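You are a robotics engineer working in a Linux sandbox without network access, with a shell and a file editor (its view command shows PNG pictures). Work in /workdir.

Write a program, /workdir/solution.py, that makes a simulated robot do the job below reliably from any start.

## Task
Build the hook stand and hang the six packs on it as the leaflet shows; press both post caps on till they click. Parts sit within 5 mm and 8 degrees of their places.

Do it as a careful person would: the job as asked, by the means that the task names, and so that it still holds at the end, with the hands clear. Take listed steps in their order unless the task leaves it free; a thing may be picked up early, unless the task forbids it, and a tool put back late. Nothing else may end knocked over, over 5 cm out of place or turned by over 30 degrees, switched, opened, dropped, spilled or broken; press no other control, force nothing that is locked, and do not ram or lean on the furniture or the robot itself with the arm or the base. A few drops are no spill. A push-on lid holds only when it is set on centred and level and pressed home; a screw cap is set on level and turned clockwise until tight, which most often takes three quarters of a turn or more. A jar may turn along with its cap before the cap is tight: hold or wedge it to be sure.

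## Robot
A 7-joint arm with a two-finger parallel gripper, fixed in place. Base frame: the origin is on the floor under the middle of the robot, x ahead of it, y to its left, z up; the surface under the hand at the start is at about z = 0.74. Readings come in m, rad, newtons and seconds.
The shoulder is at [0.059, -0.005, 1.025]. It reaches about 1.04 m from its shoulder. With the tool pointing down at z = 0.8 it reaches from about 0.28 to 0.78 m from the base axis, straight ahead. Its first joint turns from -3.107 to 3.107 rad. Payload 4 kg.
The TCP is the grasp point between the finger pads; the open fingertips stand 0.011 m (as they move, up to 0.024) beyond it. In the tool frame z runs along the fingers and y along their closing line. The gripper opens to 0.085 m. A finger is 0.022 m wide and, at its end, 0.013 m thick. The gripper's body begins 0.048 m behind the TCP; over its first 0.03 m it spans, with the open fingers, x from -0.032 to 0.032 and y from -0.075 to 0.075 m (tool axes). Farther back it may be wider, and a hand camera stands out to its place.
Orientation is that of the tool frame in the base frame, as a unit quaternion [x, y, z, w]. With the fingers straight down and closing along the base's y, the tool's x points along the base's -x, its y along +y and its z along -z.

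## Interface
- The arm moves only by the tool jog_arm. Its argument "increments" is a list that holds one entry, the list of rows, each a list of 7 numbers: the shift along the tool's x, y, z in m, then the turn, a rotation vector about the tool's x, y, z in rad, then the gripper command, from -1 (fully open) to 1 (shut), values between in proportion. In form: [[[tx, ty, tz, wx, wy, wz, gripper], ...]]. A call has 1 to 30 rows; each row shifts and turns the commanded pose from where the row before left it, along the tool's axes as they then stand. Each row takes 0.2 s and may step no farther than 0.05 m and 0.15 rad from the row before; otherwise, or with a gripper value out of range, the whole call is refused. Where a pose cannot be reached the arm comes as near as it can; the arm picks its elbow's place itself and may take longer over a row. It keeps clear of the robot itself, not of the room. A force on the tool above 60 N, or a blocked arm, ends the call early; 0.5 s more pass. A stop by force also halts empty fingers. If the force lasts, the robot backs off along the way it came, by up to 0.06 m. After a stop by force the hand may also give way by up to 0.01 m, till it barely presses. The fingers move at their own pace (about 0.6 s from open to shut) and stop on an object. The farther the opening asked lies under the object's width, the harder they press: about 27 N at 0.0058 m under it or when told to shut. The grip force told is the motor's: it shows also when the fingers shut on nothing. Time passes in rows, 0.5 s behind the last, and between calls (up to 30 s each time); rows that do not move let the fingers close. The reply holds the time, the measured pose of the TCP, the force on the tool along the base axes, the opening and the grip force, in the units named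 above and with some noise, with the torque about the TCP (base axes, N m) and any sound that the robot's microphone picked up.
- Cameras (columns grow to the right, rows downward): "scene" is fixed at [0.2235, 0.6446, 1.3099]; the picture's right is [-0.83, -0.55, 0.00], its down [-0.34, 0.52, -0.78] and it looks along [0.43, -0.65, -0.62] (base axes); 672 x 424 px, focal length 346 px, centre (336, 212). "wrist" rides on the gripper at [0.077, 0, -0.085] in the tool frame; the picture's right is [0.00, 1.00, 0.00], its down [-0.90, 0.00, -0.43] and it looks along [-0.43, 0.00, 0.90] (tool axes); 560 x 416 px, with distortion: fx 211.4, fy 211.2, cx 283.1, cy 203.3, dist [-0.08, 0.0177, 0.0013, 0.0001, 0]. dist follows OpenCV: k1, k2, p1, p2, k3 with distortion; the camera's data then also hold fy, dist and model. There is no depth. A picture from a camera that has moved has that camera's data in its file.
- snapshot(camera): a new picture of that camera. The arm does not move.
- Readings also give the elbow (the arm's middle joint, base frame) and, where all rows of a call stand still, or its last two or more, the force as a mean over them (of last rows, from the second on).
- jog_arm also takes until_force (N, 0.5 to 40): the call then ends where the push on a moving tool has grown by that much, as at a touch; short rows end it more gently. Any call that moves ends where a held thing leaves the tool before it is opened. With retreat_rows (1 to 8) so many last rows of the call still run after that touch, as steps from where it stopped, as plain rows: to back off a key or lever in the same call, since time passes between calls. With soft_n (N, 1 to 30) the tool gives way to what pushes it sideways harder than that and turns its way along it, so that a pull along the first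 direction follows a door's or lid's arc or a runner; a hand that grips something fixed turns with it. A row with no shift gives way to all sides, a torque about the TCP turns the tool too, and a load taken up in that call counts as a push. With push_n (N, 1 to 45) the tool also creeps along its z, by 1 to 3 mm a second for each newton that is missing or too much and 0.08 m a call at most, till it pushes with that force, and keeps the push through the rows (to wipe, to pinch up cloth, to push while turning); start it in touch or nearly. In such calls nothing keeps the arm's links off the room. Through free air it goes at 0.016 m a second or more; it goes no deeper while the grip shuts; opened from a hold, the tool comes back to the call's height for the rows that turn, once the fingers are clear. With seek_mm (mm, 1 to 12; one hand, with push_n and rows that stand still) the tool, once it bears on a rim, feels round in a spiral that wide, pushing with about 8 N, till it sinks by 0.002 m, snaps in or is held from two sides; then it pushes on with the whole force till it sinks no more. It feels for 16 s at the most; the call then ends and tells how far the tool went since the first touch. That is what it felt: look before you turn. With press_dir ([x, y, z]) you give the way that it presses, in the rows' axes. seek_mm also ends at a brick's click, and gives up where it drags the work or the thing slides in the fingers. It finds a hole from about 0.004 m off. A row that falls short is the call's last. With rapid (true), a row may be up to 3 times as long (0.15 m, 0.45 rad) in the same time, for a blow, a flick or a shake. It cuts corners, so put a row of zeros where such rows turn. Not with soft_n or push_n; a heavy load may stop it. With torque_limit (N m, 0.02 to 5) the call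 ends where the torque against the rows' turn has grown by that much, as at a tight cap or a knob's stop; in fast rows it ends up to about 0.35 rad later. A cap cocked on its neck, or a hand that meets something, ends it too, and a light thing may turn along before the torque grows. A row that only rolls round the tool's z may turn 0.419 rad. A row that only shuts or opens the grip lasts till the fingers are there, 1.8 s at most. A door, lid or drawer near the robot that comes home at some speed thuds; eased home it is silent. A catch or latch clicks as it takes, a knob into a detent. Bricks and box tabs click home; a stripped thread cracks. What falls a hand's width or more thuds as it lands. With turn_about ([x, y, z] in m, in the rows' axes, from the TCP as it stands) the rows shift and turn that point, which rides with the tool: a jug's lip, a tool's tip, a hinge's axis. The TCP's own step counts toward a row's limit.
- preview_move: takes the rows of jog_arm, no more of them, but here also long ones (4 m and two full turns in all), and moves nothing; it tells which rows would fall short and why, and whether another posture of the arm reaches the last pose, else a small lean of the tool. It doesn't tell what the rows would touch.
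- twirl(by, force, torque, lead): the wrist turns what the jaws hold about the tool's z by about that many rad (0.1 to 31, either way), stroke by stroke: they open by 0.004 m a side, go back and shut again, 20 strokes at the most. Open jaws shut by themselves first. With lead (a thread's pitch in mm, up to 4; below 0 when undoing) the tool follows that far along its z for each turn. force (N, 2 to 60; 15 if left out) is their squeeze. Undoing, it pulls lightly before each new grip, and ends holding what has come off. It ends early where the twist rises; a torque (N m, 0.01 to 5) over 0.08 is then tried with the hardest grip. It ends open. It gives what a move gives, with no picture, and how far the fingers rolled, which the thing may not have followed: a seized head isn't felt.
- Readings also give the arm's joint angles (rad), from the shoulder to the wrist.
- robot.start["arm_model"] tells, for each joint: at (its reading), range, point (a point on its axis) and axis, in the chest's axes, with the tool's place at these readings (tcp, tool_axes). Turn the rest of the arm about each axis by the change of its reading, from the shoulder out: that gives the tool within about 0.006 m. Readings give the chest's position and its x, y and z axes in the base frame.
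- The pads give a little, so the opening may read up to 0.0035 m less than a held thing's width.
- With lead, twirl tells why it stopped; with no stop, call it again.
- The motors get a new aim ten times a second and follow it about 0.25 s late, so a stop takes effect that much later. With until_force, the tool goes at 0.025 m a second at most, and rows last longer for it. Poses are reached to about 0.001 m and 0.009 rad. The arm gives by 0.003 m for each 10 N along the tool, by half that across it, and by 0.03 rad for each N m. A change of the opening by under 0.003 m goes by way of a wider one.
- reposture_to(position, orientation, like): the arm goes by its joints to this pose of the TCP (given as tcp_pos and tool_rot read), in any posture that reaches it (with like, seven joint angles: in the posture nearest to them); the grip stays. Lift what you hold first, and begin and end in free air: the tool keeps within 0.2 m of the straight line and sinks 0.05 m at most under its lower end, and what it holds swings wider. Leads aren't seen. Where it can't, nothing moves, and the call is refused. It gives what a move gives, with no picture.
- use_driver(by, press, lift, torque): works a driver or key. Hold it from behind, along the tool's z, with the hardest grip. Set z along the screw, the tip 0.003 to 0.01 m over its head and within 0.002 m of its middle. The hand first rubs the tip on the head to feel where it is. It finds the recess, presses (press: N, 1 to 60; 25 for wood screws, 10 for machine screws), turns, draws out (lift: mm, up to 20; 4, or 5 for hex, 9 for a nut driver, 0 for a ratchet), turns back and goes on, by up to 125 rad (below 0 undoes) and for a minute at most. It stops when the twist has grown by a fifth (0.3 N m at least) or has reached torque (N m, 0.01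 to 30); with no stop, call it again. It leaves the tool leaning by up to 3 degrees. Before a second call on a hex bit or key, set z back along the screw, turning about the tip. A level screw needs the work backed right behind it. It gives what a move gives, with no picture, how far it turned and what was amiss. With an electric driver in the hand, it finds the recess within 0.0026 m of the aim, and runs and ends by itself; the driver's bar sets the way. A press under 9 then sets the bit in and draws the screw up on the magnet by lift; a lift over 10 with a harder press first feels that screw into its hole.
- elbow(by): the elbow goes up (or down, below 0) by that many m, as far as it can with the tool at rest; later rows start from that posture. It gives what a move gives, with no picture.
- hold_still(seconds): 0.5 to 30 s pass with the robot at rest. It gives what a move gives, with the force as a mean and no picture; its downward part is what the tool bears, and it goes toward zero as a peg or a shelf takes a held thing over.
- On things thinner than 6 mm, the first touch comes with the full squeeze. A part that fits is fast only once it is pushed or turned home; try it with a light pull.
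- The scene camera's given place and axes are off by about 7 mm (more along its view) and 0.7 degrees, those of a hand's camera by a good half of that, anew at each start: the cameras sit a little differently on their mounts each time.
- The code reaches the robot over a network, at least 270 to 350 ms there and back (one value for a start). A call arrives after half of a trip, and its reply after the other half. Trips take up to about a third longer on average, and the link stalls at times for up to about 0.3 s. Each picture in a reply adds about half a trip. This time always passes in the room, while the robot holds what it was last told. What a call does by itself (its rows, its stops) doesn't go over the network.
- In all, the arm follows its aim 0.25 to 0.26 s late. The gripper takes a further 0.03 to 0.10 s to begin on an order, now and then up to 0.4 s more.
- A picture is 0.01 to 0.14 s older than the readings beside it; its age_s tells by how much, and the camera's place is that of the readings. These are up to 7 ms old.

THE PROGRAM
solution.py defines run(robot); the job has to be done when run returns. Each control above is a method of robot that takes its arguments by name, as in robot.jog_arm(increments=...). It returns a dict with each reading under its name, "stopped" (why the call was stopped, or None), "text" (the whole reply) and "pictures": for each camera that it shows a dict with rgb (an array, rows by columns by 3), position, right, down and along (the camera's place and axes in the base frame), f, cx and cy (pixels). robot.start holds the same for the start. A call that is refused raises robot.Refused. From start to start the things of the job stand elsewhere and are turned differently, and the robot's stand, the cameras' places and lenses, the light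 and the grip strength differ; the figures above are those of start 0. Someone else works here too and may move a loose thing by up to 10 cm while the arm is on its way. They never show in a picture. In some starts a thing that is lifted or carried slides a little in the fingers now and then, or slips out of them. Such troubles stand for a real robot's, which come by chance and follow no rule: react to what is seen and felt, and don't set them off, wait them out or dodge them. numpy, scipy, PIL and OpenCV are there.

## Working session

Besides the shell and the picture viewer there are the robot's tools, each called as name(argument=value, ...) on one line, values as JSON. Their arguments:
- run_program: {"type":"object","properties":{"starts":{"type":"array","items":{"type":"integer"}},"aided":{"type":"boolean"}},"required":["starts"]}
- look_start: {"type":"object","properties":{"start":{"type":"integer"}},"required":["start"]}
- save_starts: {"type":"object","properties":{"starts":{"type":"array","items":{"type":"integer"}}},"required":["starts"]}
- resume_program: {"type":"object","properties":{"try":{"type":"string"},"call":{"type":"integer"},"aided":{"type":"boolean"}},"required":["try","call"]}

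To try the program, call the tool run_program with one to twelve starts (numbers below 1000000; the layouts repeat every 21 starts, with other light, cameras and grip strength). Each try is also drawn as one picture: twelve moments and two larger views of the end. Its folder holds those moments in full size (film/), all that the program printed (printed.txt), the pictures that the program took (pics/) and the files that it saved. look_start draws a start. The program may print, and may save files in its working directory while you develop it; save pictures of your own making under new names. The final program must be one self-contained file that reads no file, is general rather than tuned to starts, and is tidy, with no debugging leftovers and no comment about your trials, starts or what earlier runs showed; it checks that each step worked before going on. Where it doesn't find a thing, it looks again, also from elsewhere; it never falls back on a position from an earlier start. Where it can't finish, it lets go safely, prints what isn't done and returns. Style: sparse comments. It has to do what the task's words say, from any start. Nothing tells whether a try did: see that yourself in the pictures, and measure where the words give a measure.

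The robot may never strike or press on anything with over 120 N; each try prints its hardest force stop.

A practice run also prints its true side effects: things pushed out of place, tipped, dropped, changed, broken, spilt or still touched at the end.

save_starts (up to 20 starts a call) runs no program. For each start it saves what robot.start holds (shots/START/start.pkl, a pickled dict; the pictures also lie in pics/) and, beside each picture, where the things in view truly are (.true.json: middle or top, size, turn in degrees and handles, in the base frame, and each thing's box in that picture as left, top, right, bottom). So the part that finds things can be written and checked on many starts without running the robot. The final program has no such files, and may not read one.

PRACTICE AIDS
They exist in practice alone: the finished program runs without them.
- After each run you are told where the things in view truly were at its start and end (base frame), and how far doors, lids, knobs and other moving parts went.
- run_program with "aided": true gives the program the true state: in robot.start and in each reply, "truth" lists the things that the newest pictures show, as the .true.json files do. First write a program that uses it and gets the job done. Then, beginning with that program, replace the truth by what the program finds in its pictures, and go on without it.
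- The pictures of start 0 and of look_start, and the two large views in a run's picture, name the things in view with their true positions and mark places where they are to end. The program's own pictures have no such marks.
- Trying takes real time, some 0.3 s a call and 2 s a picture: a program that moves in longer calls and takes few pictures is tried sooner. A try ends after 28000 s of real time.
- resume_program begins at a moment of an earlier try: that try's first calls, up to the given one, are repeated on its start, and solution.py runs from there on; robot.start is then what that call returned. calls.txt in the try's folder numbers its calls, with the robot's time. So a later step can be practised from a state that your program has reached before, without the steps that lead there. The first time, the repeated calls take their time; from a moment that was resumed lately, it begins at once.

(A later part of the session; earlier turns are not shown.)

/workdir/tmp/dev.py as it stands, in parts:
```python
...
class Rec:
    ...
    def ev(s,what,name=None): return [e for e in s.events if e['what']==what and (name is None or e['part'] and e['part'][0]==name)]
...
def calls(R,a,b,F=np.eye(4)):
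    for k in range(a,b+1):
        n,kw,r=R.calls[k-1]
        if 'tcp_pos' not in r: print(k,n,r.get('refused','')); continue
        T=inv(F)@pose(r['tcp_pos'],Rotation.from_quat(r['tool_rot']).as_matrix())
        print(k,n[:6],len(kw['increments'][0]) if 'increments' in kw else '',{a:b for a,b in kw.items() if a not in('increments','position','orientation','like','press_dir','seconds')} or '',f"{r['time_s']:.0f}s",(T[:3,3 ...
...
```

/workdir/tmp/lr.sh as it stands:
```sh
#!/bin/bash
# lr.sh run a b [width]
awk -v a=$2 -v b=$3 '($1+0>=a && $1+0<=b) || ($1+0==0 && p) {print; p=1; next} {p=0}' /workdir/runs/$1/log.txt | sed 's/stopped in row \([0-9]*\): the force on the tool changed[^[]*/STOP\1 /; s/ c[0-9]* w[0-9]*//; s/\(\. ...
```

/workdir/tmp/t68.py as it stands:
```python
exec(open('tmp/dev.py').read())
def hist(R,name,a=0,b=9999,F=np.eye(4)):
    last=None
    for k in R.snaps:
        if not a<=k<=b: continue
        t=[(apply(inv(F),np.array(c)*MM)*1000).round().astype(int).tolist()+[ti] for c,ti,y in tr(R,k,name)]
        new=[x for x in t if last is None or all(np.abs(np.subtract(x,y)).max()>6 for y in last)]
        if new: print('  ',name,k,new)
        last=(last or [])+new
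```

View /workdir/tmp/a.png

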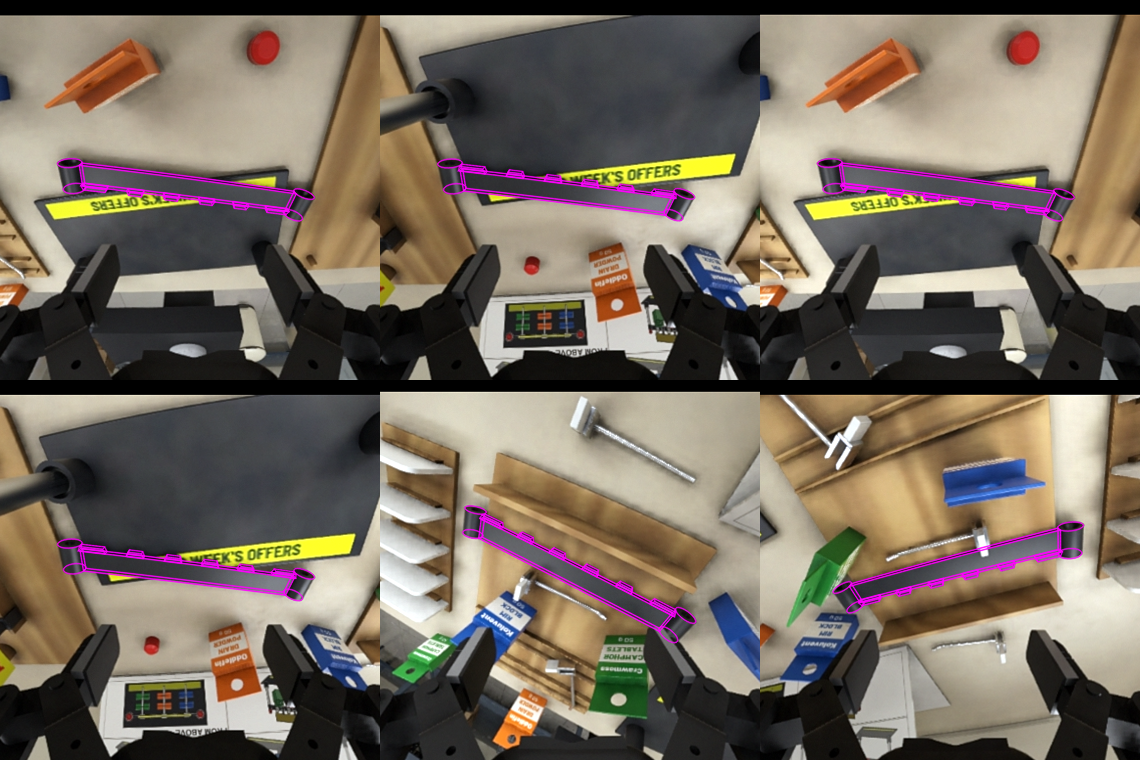

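```bash
cd /workdir && tmp/lr.sh 018_start130 420 520 125 | awk '$3!="neighbour" && $3!="candidate"' | head -40; cat > tmp/t81.py <<'E'
exec(open('tmp/t68.py').read())
R=Rec('018_start130'); S=R.ev('survey')[0]['stand']
hist(R,'post',57,560,S); hist(R,'bar',57,560,S)
calls(R,434,441,S); calls(R,503,510,S)
E
export OMP_NUM_THREADS=1 OPENBLAS_NUM_THREADS=1; python3 tmp/t81.py | cut -c1-150
```

```text
422 1025s pick post 0 0.71 [0.7 2.0] [0.4 0.8 -0.3 1.3 -0.5 18.6]  <err 0.1,-0.3,-0.2 t0/0>
427 1034s grip None 16 15.50 43.10 [0.1 0.5 0.7] [-0.7 -0.5 -0.2 3.0 7.4 0.0] 
432 1043s in hand 0.73 0.73 [0.0 0.0 0.0 -3.0 2.1 -0.0]  <err -0.2,-0.1,8.5 t0/0>
432 1043s stand 0.91 0.75 [-0.1 -0.6 0.0 -0.0 -0.0 0.8] 
436 1053s in 0 True [0.4 -0.5 -8.3 -5.1 4.2 -4.7] [0.7 -1.5 0.0] False 
437 1070s seek None 7.48 [7.4 -3.5 6.6] False 
451 1098s sight post 0.46 0.85 0.04 [0.0 0.1 -0.8 0.4 0.4 0.0]  <err 0.8,-0.3,-0.5 t0/0>
451 1098s --- the notched bar 
458 1112s inspect bar 0.85 0.85 True  <err 0.6,-0.2,0.1 t0/0>
458 1112s plan bar 0.54 13 False 88 0.14 
462 1120s pick bar 13 0.85 [0.3 2.9] [-0.0 0.2 0.0 -1.2 -0.2 -0.0]  <err 0.5,0.0,0.2 t0/0>
467 1128s grip None 6 6.00 42.30 [-0.8 0.2 0.8] [0.2 -0.1 -0.0 -4.0 -6.0 1.4] 
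468 1131s STAGED bar [-36.1 -520.2 253.8] 
469 1137s TROUBLE the part left the fingers None 
483 1160s inspect bar 0.84 0.84 True  <err 0.6,-0.6,0.5 t0/0>
483 1160s review 
483 1160s site bar 0.11 0.11 
483 1160s --- the notched bar 
489 1171s inspect bar 0.83 0.83 True  <err 0.7,-0.7,0.5 t0/0>
489 1171s plan bar 0.73 12 False 88 0.14 
494 1180s pick bar 12 0.77 [0.6 9.4] [0.0 0.1 0.0 0.6 0.2 -0.2]  <err 0.7,-0.6,0.5 t0/0>
497 1186s grip None 6 6.00 42.20 [-0.1 0.0 0.1] [-0.3 -0.3 0.4 2.0 0.0 0.1] 
502 1197s in hand 0.75 0.80 [-0.4 0.0 0.1 0.1 -7.1 -0.6]  <err 0.9,-1.3,3.3 t0/0>
502 1197s stand 0.84 0.66 [-0.0 -0.5 0.0 -0.0 -0.0 -0.7] 
505 1204s in 0 True [-0.6 -0.2 -3.2 -2.9 -3.0 0.1] [0.1 -0.6 0.0] False 
506 1222s seek None 3.24 [-3.4 -4.9 7.4] False 
517 1247s sight bar 0.83 0.70 0.54 [0.5 -0.3 0.2 9.2 1.8 0.3]  <err 0.5,-0.8,0.5 t0/0>
517 1247s --- a post cap 
   post 57 [[358, 5, 105, 0], [357, 85, 105, 0]]
   post 107 [[306, -8, 16, 90]]
   post 323 [[331, 16, 16, 90]]
   post 364 [[58, 114, 53, 90]]
   post 373 [[57, 111, 8, 90]]
   post 392 [[-128, 40, 195, 0]]
   post 403 [[-128, 39, 105, 0]]
   post 432 [[129, 40, 187, 0]]
   post 445 [[128, 39, 105, 0]]
   bar 57 [[226, -36, 23, 0]]
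   bar 474 [[215, -77, 23, 0]]
   bar 502 [[0, 39, 225, 0]]
   bar 514 [[0, 39, 172, 0]]
434 jog_ar 2  1046s [128.1  38.1 248.2] z [-0.    0.01 -1.  ] x [-0.    1.    0.01] F [-0.6, -0.4, -1.0] op 15.5  
435 jog_ar 2  1047s [127.9  39.5 248.7] z [-0.    0.01 -1.  ] x [-0.    1.    0.01] F [0.5, 0.0, -1.1] op 15.5  
436 jog_ar 30 {'until_force': 10} 1053s [127.3  39.2 167.1] z [ 0.    0.01 -1.  ] x [-0.    1.    0.01] F [0.7, -1.5, 0.0] op 15.5 stopped in row 24: 
437 jog_ar 3 {'push_n': 14, 'seek_mm': 5} 1070s [127.2  33.9 166.3] z [ 0.    0.03 -1.  ] x [-0.03  1.    0.03] F [7.4, -3.5, 6.6] op 15.5  
438 jog_ar 1  1072s [127.1  34.4 166.3] z [ 0.    0.02 -1.  ] x [-0.03  1.    0.02] F [5.9, -2.1, 3.9] op 15.5  
439 jog_ar 1  1074s [127.2  35.  166. ] z [ 0.    0.02 -1.  ] x [-0.03  1.    0.02] F [1.0, -0.2, 0.6] op 25.5  
440 jog_ar 3 {'until_force': 8} 1076s [126.3  31.  186.7] z [-0. -0. -1.] x [-0.03  1.   -0.  ] F [0.1, 0.5, 0.2] op 25.5  
441 jog_ar 2  1077s [125.6  28.7 218.1] z [-0.01 -0.03 -1.  ] x [-0.03  1.   -0.03] F [-0.5, -0.9, -0.9] op 25.5  
503 jog_ar 1 {'until_force': 5} 1199s [ -1.   39.2 247.6] z [-0.01  0.   -1.  ] x [-1.    0.    0.01] F [-0.4, 0.5, -1.2] op 6.0  
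504 jog_ar 2  1200s [ -0.2  38.6 246.8] z [-0.01  0.   -1.  ] x [-1.    0.    0.01] F [0.3, 0.0, -2.6] op 6.0  
505 jog_ar 18 {'until_force': 10} 1204s [  0.1  38.9 194.1] z [-0.  0. -1.] x [-1.  0.  0.] F [0.1, -0.6, 0.0] op 6.0 stopped in row 17: the force on 
506 jog_ar 3 {'push_n': 14, 'seek_mm': 5} 1222s [ -4.5  41.2 194.1] z [-0.01 -0.   -1.  ] x [-1.    0.    0.01] F [-3.4, -4.9, 7.4] op 6.0  
507 jog_ar 1  1223s [ -4.5  40.9 194.2] z [-0.01  0.   -1.  ] x [-1.    0.    0.01] F [-0.8, -3.7, 4.3] op 6.0  
508 jog_ar 1  1225s [ -4.3  40.8 194.2] z [-0.01  0.   -1.  ] x [-1.   -0.    0.01] F [0.2, -0.1, 0.3] op 16.2  
509 jog_ar 3 {'until_force': 8} 1227s [ -5.7  40.8 217.6] z [-0.01  0.   -1.  ] x [-1.   -0.    0.01] F [-0.1, 0.3, 0.5] op 16.2  
510 jog_ar 2  1229s [ -6.5  40.4 250.7] z [-0.01  0.   -1.  ] x [-1.   -0.    0.01] F [-0.5, 0.0, -0.3] op 16.2  
```

```bash
cd /workdir && grep -a "STAGED" runs/01[78]_*/log.txt | sed 's/runs.//; s/\/log.txt//; s/ c[0-9]* w[0-9]*//; s/STAGED//; s/_start/_/' | awk '{printf "%s %s z%s; ", $1,$3,$6} END{print ""}' | sed 's/\]//g'; tmp/lr.sh 018_start130 95 375 120 | awk '$3!="neighbour" && $3!="candidate" && $3!="review" && $3!="---"' | head -60
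```

```text
017_107:78 post z260.8; 017_107:133 sign z224.0; 017_107:277 bar z95.7; 017_108:101 post z394.7; 017_108:457 hook z283.3; 017_108:711 pack z132.2; 017_112:828 post z152.4; 017_112:1373 hook z252.4; 017_116:147 bar z122.5; 017_117:212 cap z197.9; 017_117:873 sign z176.3; 017_118:70 post z292.6; 017_121:485 pack z311.4; 017_121:785 sign z184.5; 017_124:361 hook z270.4; 017_125:184 cap z97.3; 017_125:317 hook z293.4; 017_125:771 sign z220.5; 018_126:70 post z262.7; 018_126:262 cap z261.3; 018_126:509 pack z268.2; 018_127:69 post z317.8; 018_127:209 cap z234.0; 018_129:74 pack z290.3; 018_129:273 cap z394.5; 018_130:100 post z291.4; 018_130:144 sign z182.5; 018_130:468 bar z253.8; 018_131:180 cap z117.2; 018_131:560 pack z184.7; 018_134:254 cap z175.0; 018_135:71 post z311.6; 018_136:104 post z371.9; 018_136:175 bar z330.5; 018_140:113 post z403.6; 018_140:293 hook z114.8; 018_140:642 pack z133.2; 018_143:69 post z378.0; 018_143:282 cap z219.9; 018_144:189 bar z139.9; 018_144:335 cap z302.3; 018_144:440 hook z176.4; 018_144:1257 sign z195.6; 
95 233s pick post 1 0.70 [0.4 8.7] [-0.1 -0.2 -0.0 -1.2 0.6 13.7]  <err 0.2,-0.1,0.0 t0/0>
99 240s grip None 16 15.80 42.90 [0.3 -0.2 0.4] [0.7 0.9 -0.3 1.4 -2.5 5.2] 
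100 243s STAGED post [134.3 -663.4 291.4] 
101 248s TROUBLE the part left the fingers None 
111 265s inspect post 0.16 0.00 0.06 0.47 True  <err 0.7,-1.8,0.5 t90/90>
119 291s inspect post 0.50 0.45 True  <err 0.3,0.1,-0.1 t90/90>
119 291s blocked post 11.53 sign 
127 332s inspect sign 0.82 0.82 True  <err 0.2,-0.2,-0.1 t0/0>
135 351s inspect post 0.51 0.41 True  <err 0.3,-0.0,-0.1 t90/90>
135 351s move sign False 
135 351s plan sign 2.69 7 True 195 0.00 
139 362s pick sign 7 0.98 [0.1 0.7] [0.2 1.0 -0.0 8.1 1.5 -0.3]  <err 0.5,0.4,-0.1 t0/0>
143 370s grip None 4 4.00 38.60 [0.6 -1.6 -0.4] [-0.0 -0.1 0.4 0.0 0.0 -4.7] 
144 372s STAGED sign [-0.8 -590.1 182.5] 
145 378s TROUBLE the part left the fingers None 
161 411s inspect sign 0.43 0.42 0.43 0.43 True  <err 1.0,0.9,-1.0 t92/93>
161 411s site sign inf inf 
168 426s inspect post 0.41 0.38 True  <err 0.1,0.6,-0.2 t90/90>
168 426s plan post 14.22 151 True 78 0.08 
173 444s pick post 151 0.67 [0.3 4.1] [-0.0 -0.3 -0.2 -6.2 0.1 0.4]  <err 0.3,0.3,-0.2 t90/90>
176 450s grip None 16 15.00 42.30 [-0.4 -1.0 0.9] [0.1 -0.3 0.2 1.9 -0.1 -1.0] 
177 454s !! jog_arm None stopped in row 5: the held thing left the tool; the commanded pose is now the measured one 
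177 454s TROUBLE the part left the fingers stopped in row 5: the held thing left the tool; the commanded pose is now the
179 456s !! jog_arm None stopped in row 1: the held thing left the tool; the commanded pose is now the measured one 
188 471s inspect post 0.16 0.00 0.14 0.30 True  <err 19.5,-6.2,45.7 t121/90>
201 503s inspect post 0.44 0.44 0.45 0.44 True  <err 0.2,-1.0,0.1 t90/90>
208 524s inspect post 0.37 0.40 True  <err 0.3,0.5,-0.0 t90/90>
208 524s plan post 12.57 146 True 78 0.12 
214 547s pick post 146 0.69 [0.0 0.6] [0.4 -0.0 0.1 1.3 0.5 123.8]  <err 0.3,0.0,0.0 t90/90>
219 555s grip None 16 15.60 42.30 [0.1 0.6 0.2] [0.5 -1.2 0.4 5.3 -2.0 0.5] 
220 557s !! jog_arm None stopped in row 4: the held thing left the tool; the commanded pose is now the measured one 
220 557s TROUBLE the part left the fingers stopped in row 4: the held thing left the tool; the commanded pose is now the
240 600s inspect post 0.43 0.45 0.37 0.44 True  <err 1.4,1.7,0.3 t90/90>
247 619s inspect post 0.41 0.35 True  <err 0.7,0.1,-0.1 t90/90>
247 619s plan post 14.30 151 True 78 0.14 
252 638s pick post 151 0.72 [0.2 3.2] [-0.2 0.1 -0.0 1.3 2.2 11.9]  <err 0.7,0.0,-0.1 t90/90>
257 646s grip None 16 14.30 42.90 [-0.5 0.4 0.1] [-0.0 -0.5 -1.0 3.1 -3.8 -3.5] 
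258 648s !! jog_arm None stopped in row 3: the held thing left the tool; the commanded pose is now the measured one 
258 648s TROUBLE the part left the fingers stopped in row 3: the held thing left the tool; the commanded pose is now the
269 670s inspect post 0.18 0.00 0.19 0.50 True  <err 33.8,-2.1,-0.4 t90/90>
282 701s inspect post 0.00 0.00 0.00 0.17 True  <err -96.7,-157.3,-20.0 t34/0>
290 717s inspect post 0.41 0.37 0.36 0.41 True  <err -0.4,-4.3,0.1 t91/90>
298 735s inspect post 0.21 0.42 0.36 0.45 True  <err 0.6,-4.0,0.4 t91/90>
305 753s inspect post 0.34 0.38 True  <err 0.6,-2.9,0.4 t90/90>
305 753s plan post 14.26 151 True 78 0.07 
310 769s pick post 151 0.76 [0.2 2.3] [-3.7 1.5 -0.1 5.4 16.9 133.9]  <err 0.6,-0.6,0.1 t90/90>
315 778s grip None 16 14.80 42.80 [0.2 0.1 -0.3] [-0.1 0.1 -0.1 2.4 1.6 -0.3] 
317 783s !! reposture_to thud the held thing left the tool; the commanded pose is now the measured one 
317 783s TROUBLE the part left the fingers the held thing left the tool; the commanded pose is now the measured one 
327 800s inspect post 0.17 0.37 0.17 0.38 True  <err 2.0,-2.8,0.3 t90/90>
340 832s inspect post 0.39 0.41 0.40 0.40 True  <err -0.0,2.2,-0.0 t90/90>
349 854s inspect post 0.40 0.43 True  <err 0.8,-0.5,-0.2 t90/90>
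349 854s plan post 15.22 103 True 78 0.12 
354 870s pick post 103 0.57 [0.4 2.5] [-0.7 0.9 -0.2 3.3 3.4 -26.7]  <err 0.9,0.2,-0.1 t90/90>
359 879s grip None 16 15.70 43.10 [0.4 1.0 0.4] [-0.5 -0.0 -0.2 -5.8 4.0 8.9] 
364 891s in hand 0.73 0.76 [-0.7 -0.1 0.2 -1.3 1.8 -3.8]  <err -0.1,-1.4,0.1 t90/90>
366 896s set down STOP9 [-0.3 0.4 0.0 -1.1 2.1 -2.0] 
```

```bash
cd /workdir && ls runs/018_start130 | head -20; sed -n '100,104p;470,474p' runs/018_start130/calls.txt | cut -c1-200; cat > tmp/t81.py <<'E'
exec(open('tmp/t68.py').read())
for n,name in ((127,'cap'),(140,'green')):
    R=Rec(f'018_start{n}'); S=R.ev('survey')[0]['tray']
    print(n); hist(R,name,0,2000,S)
E
export OMP_NUM_THREADS=1 OPENBLAS_NUM_THREADS=1; python3 tmp/t81.py | cut -c1-150; grep -a "STAGED\|TROUBLE\|!!" runs/018_start127/log.txt | head -8 | cut -c1-120;  grep -a "STAGED\|TROUBLE\|!!" runs/018_start140/log.txt | head -16 | cut -c1-120
```

```text
calls.txt
film
film.png
log.txt
pics
pics0.bin
pics1.bin
pics2.bin
pics3.bin
printed.txt
rec0.part
solution.py
100 242.9 s jog_arm
101 245.0 s reposture_to
102 246.8 s jog_arm
103 248.1 s jog_arm
104 249.6 s hold_still
470 1126.9 s jog_arm
471 1128.2 s jog_arm
472 1131.0 s jog_arm
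473 1133.5 s reposture_to
474 1135.4 s jog_arm
127
   cap 4 [[-96, -407, 10, 0], [-140, -746, 9, 0]]
   cap 215 [[-564, -731, -730, 90]]
   cap 357 [[81, -190, 227, 1]]
   cap 368 [[80, -190, 201, 0]]
140
   green 6 [[215, 138, 10, 90], [-179, -87, 49, 0]]
   green 648 [[-371, 120, -730, 90]]
   green 820 [[21, -160, 55, 89]]
   green 830 [[21, -160, 10, 90]]
   green 849 [[-28, -206, 133, 0]]
   green 862 [[-58, -308, 126, 1]]
69 166s c27 w3 STAGED post [92.8 -542.8 317.8] 
70 172s c27 w3 TROUBLE the part left the fingers None 
209 503s c61 w8 STAGED cap [-93.1 -762.5 234.0] 
210 509s c61 w8 TROUBLE the part left the fingers None 
512 1238s c169 w17 TROUBLE a cap part is nowhere to be seen None 
646 1574s c222 w22 TROUBLE a cap part is nowhere to be seen None 
779 1910s c277 w26 TROUBLE a cap part is nowhere to be seen None 
924 2277s c338 w30 TROUBLE a cap part is nowhere to be seen None 
113 272s c43 w4 STAGED post [-116.4 -542.7 403.6] 
114 276s c43 w4 TROUBLE the part left the fingers None 
293 640s c81 w10 STAGED hook [-116.3 -46.8 114.8] 
294 646s c81 w10 TROUBLE the part left the fingers None 
642 1392s c130 w19 STAGED pack [-158.1 -104.1 133.2] 
643 1398s c130 w19 TROUBLE the part left the fingers None 
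1082 2478s c291 w32 TROUBLE a green part is nowhere to be seen None 
1234 2867s c353 w36 TROUBLE a green part is nowhere to be seen None 
1386 3244s c414 w41 TROUBLE a green part is nowhere to be seen None 
1541 3633s c476 w45 TROUBLE a green part is nowhere to be seen None 
1694 4013s c534 w48 TROUBLE a green part is nowhere to be seen None 
```

```bash
cd /workdir; ls; wc -l src/*.py; cat build.sh; ls tmp | head -150 | tr '\n' ' '
```

```text
build.sh
data.pkl
log.txt
pics
runs
shots
solution.py
src
start0
tmp
    94 src/a_geom.py
   194 src/b_models.py
   325 src/c_vision.py
   313 src/c_x_find.py
    91 src/d_kin.py
    66 src/e_world.py
   247 src/f_arm.py
    94 src/g_grips.py
   319 src/h_job.py
   654 src/i_work.py
  2397 total
#!/bin/bash
cd /workdir
if [ "$1" = final ]; then cat src/*.py | grep -v '#dbg' > solution.py; else cat src/*.py tmp/harness.py > solution.py; fi
a.png b.png c.png colours.pkl dev.py e.py e1.py e2.py e3.py e4.py e5.py e6.py ed.py exp1.py fake.py final_try.py fix0.pkl fix1.pkl fix10.pkl fix14.pkl fix15.pkl fix17.pkl fix18.pkl fix2.pkl fix20.pkl fix3.pkl fix5.pkl fix7.pkl found0.pkl found1.pkl found10.pkl found14.pkl found15.pkl found17.pkl found18.pkl found2.pkl found20.pkl found3.pkl found5.pkl found7.pkl geo.py harness.py hold.pkl inhand_rows.pkl lay.pkl lg.sh lib0.py lib1.py lint.py lr.sh mont.py o1 o1.txt o2 o2.txt p1.py p2.py p3.py p4.py src_bak1 src_bak10 src_bak2 src_bak3 src_bak4 src_bak5 src_bak6 src_bak7 src_bak8 src_bak9 survey.py t1.py t10.py t11.py t12.py t13.py t14.py t15.py t16.py t17.py t18.py t19.py t2.py t20.py t21.py t22.py t23.py t24.py t25.py t26.py t27.py t28.py t29.py t3.py t30.py t31.py t32.py t33.py t34.py t35.py t36.py t37.py t38.py t39.py t4.py t40.py t41.py t42.py t43.py t44.py t45.py t46.py t47.py t48.py t49.py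 t5.py t50.py t51.py t52.py t53.py t54.py t55.py t56.py t57.py t58.py t59.py t6.py t60.py t61.py t62.py t63.py t64.py t65.py t65b.py t66.py t67.py t68.py t69.py t7.py t70.py t71.py t72.py t73.py t74.py t75.py t76.py t77.py t78.py t79.py t8.py t80.py 
```

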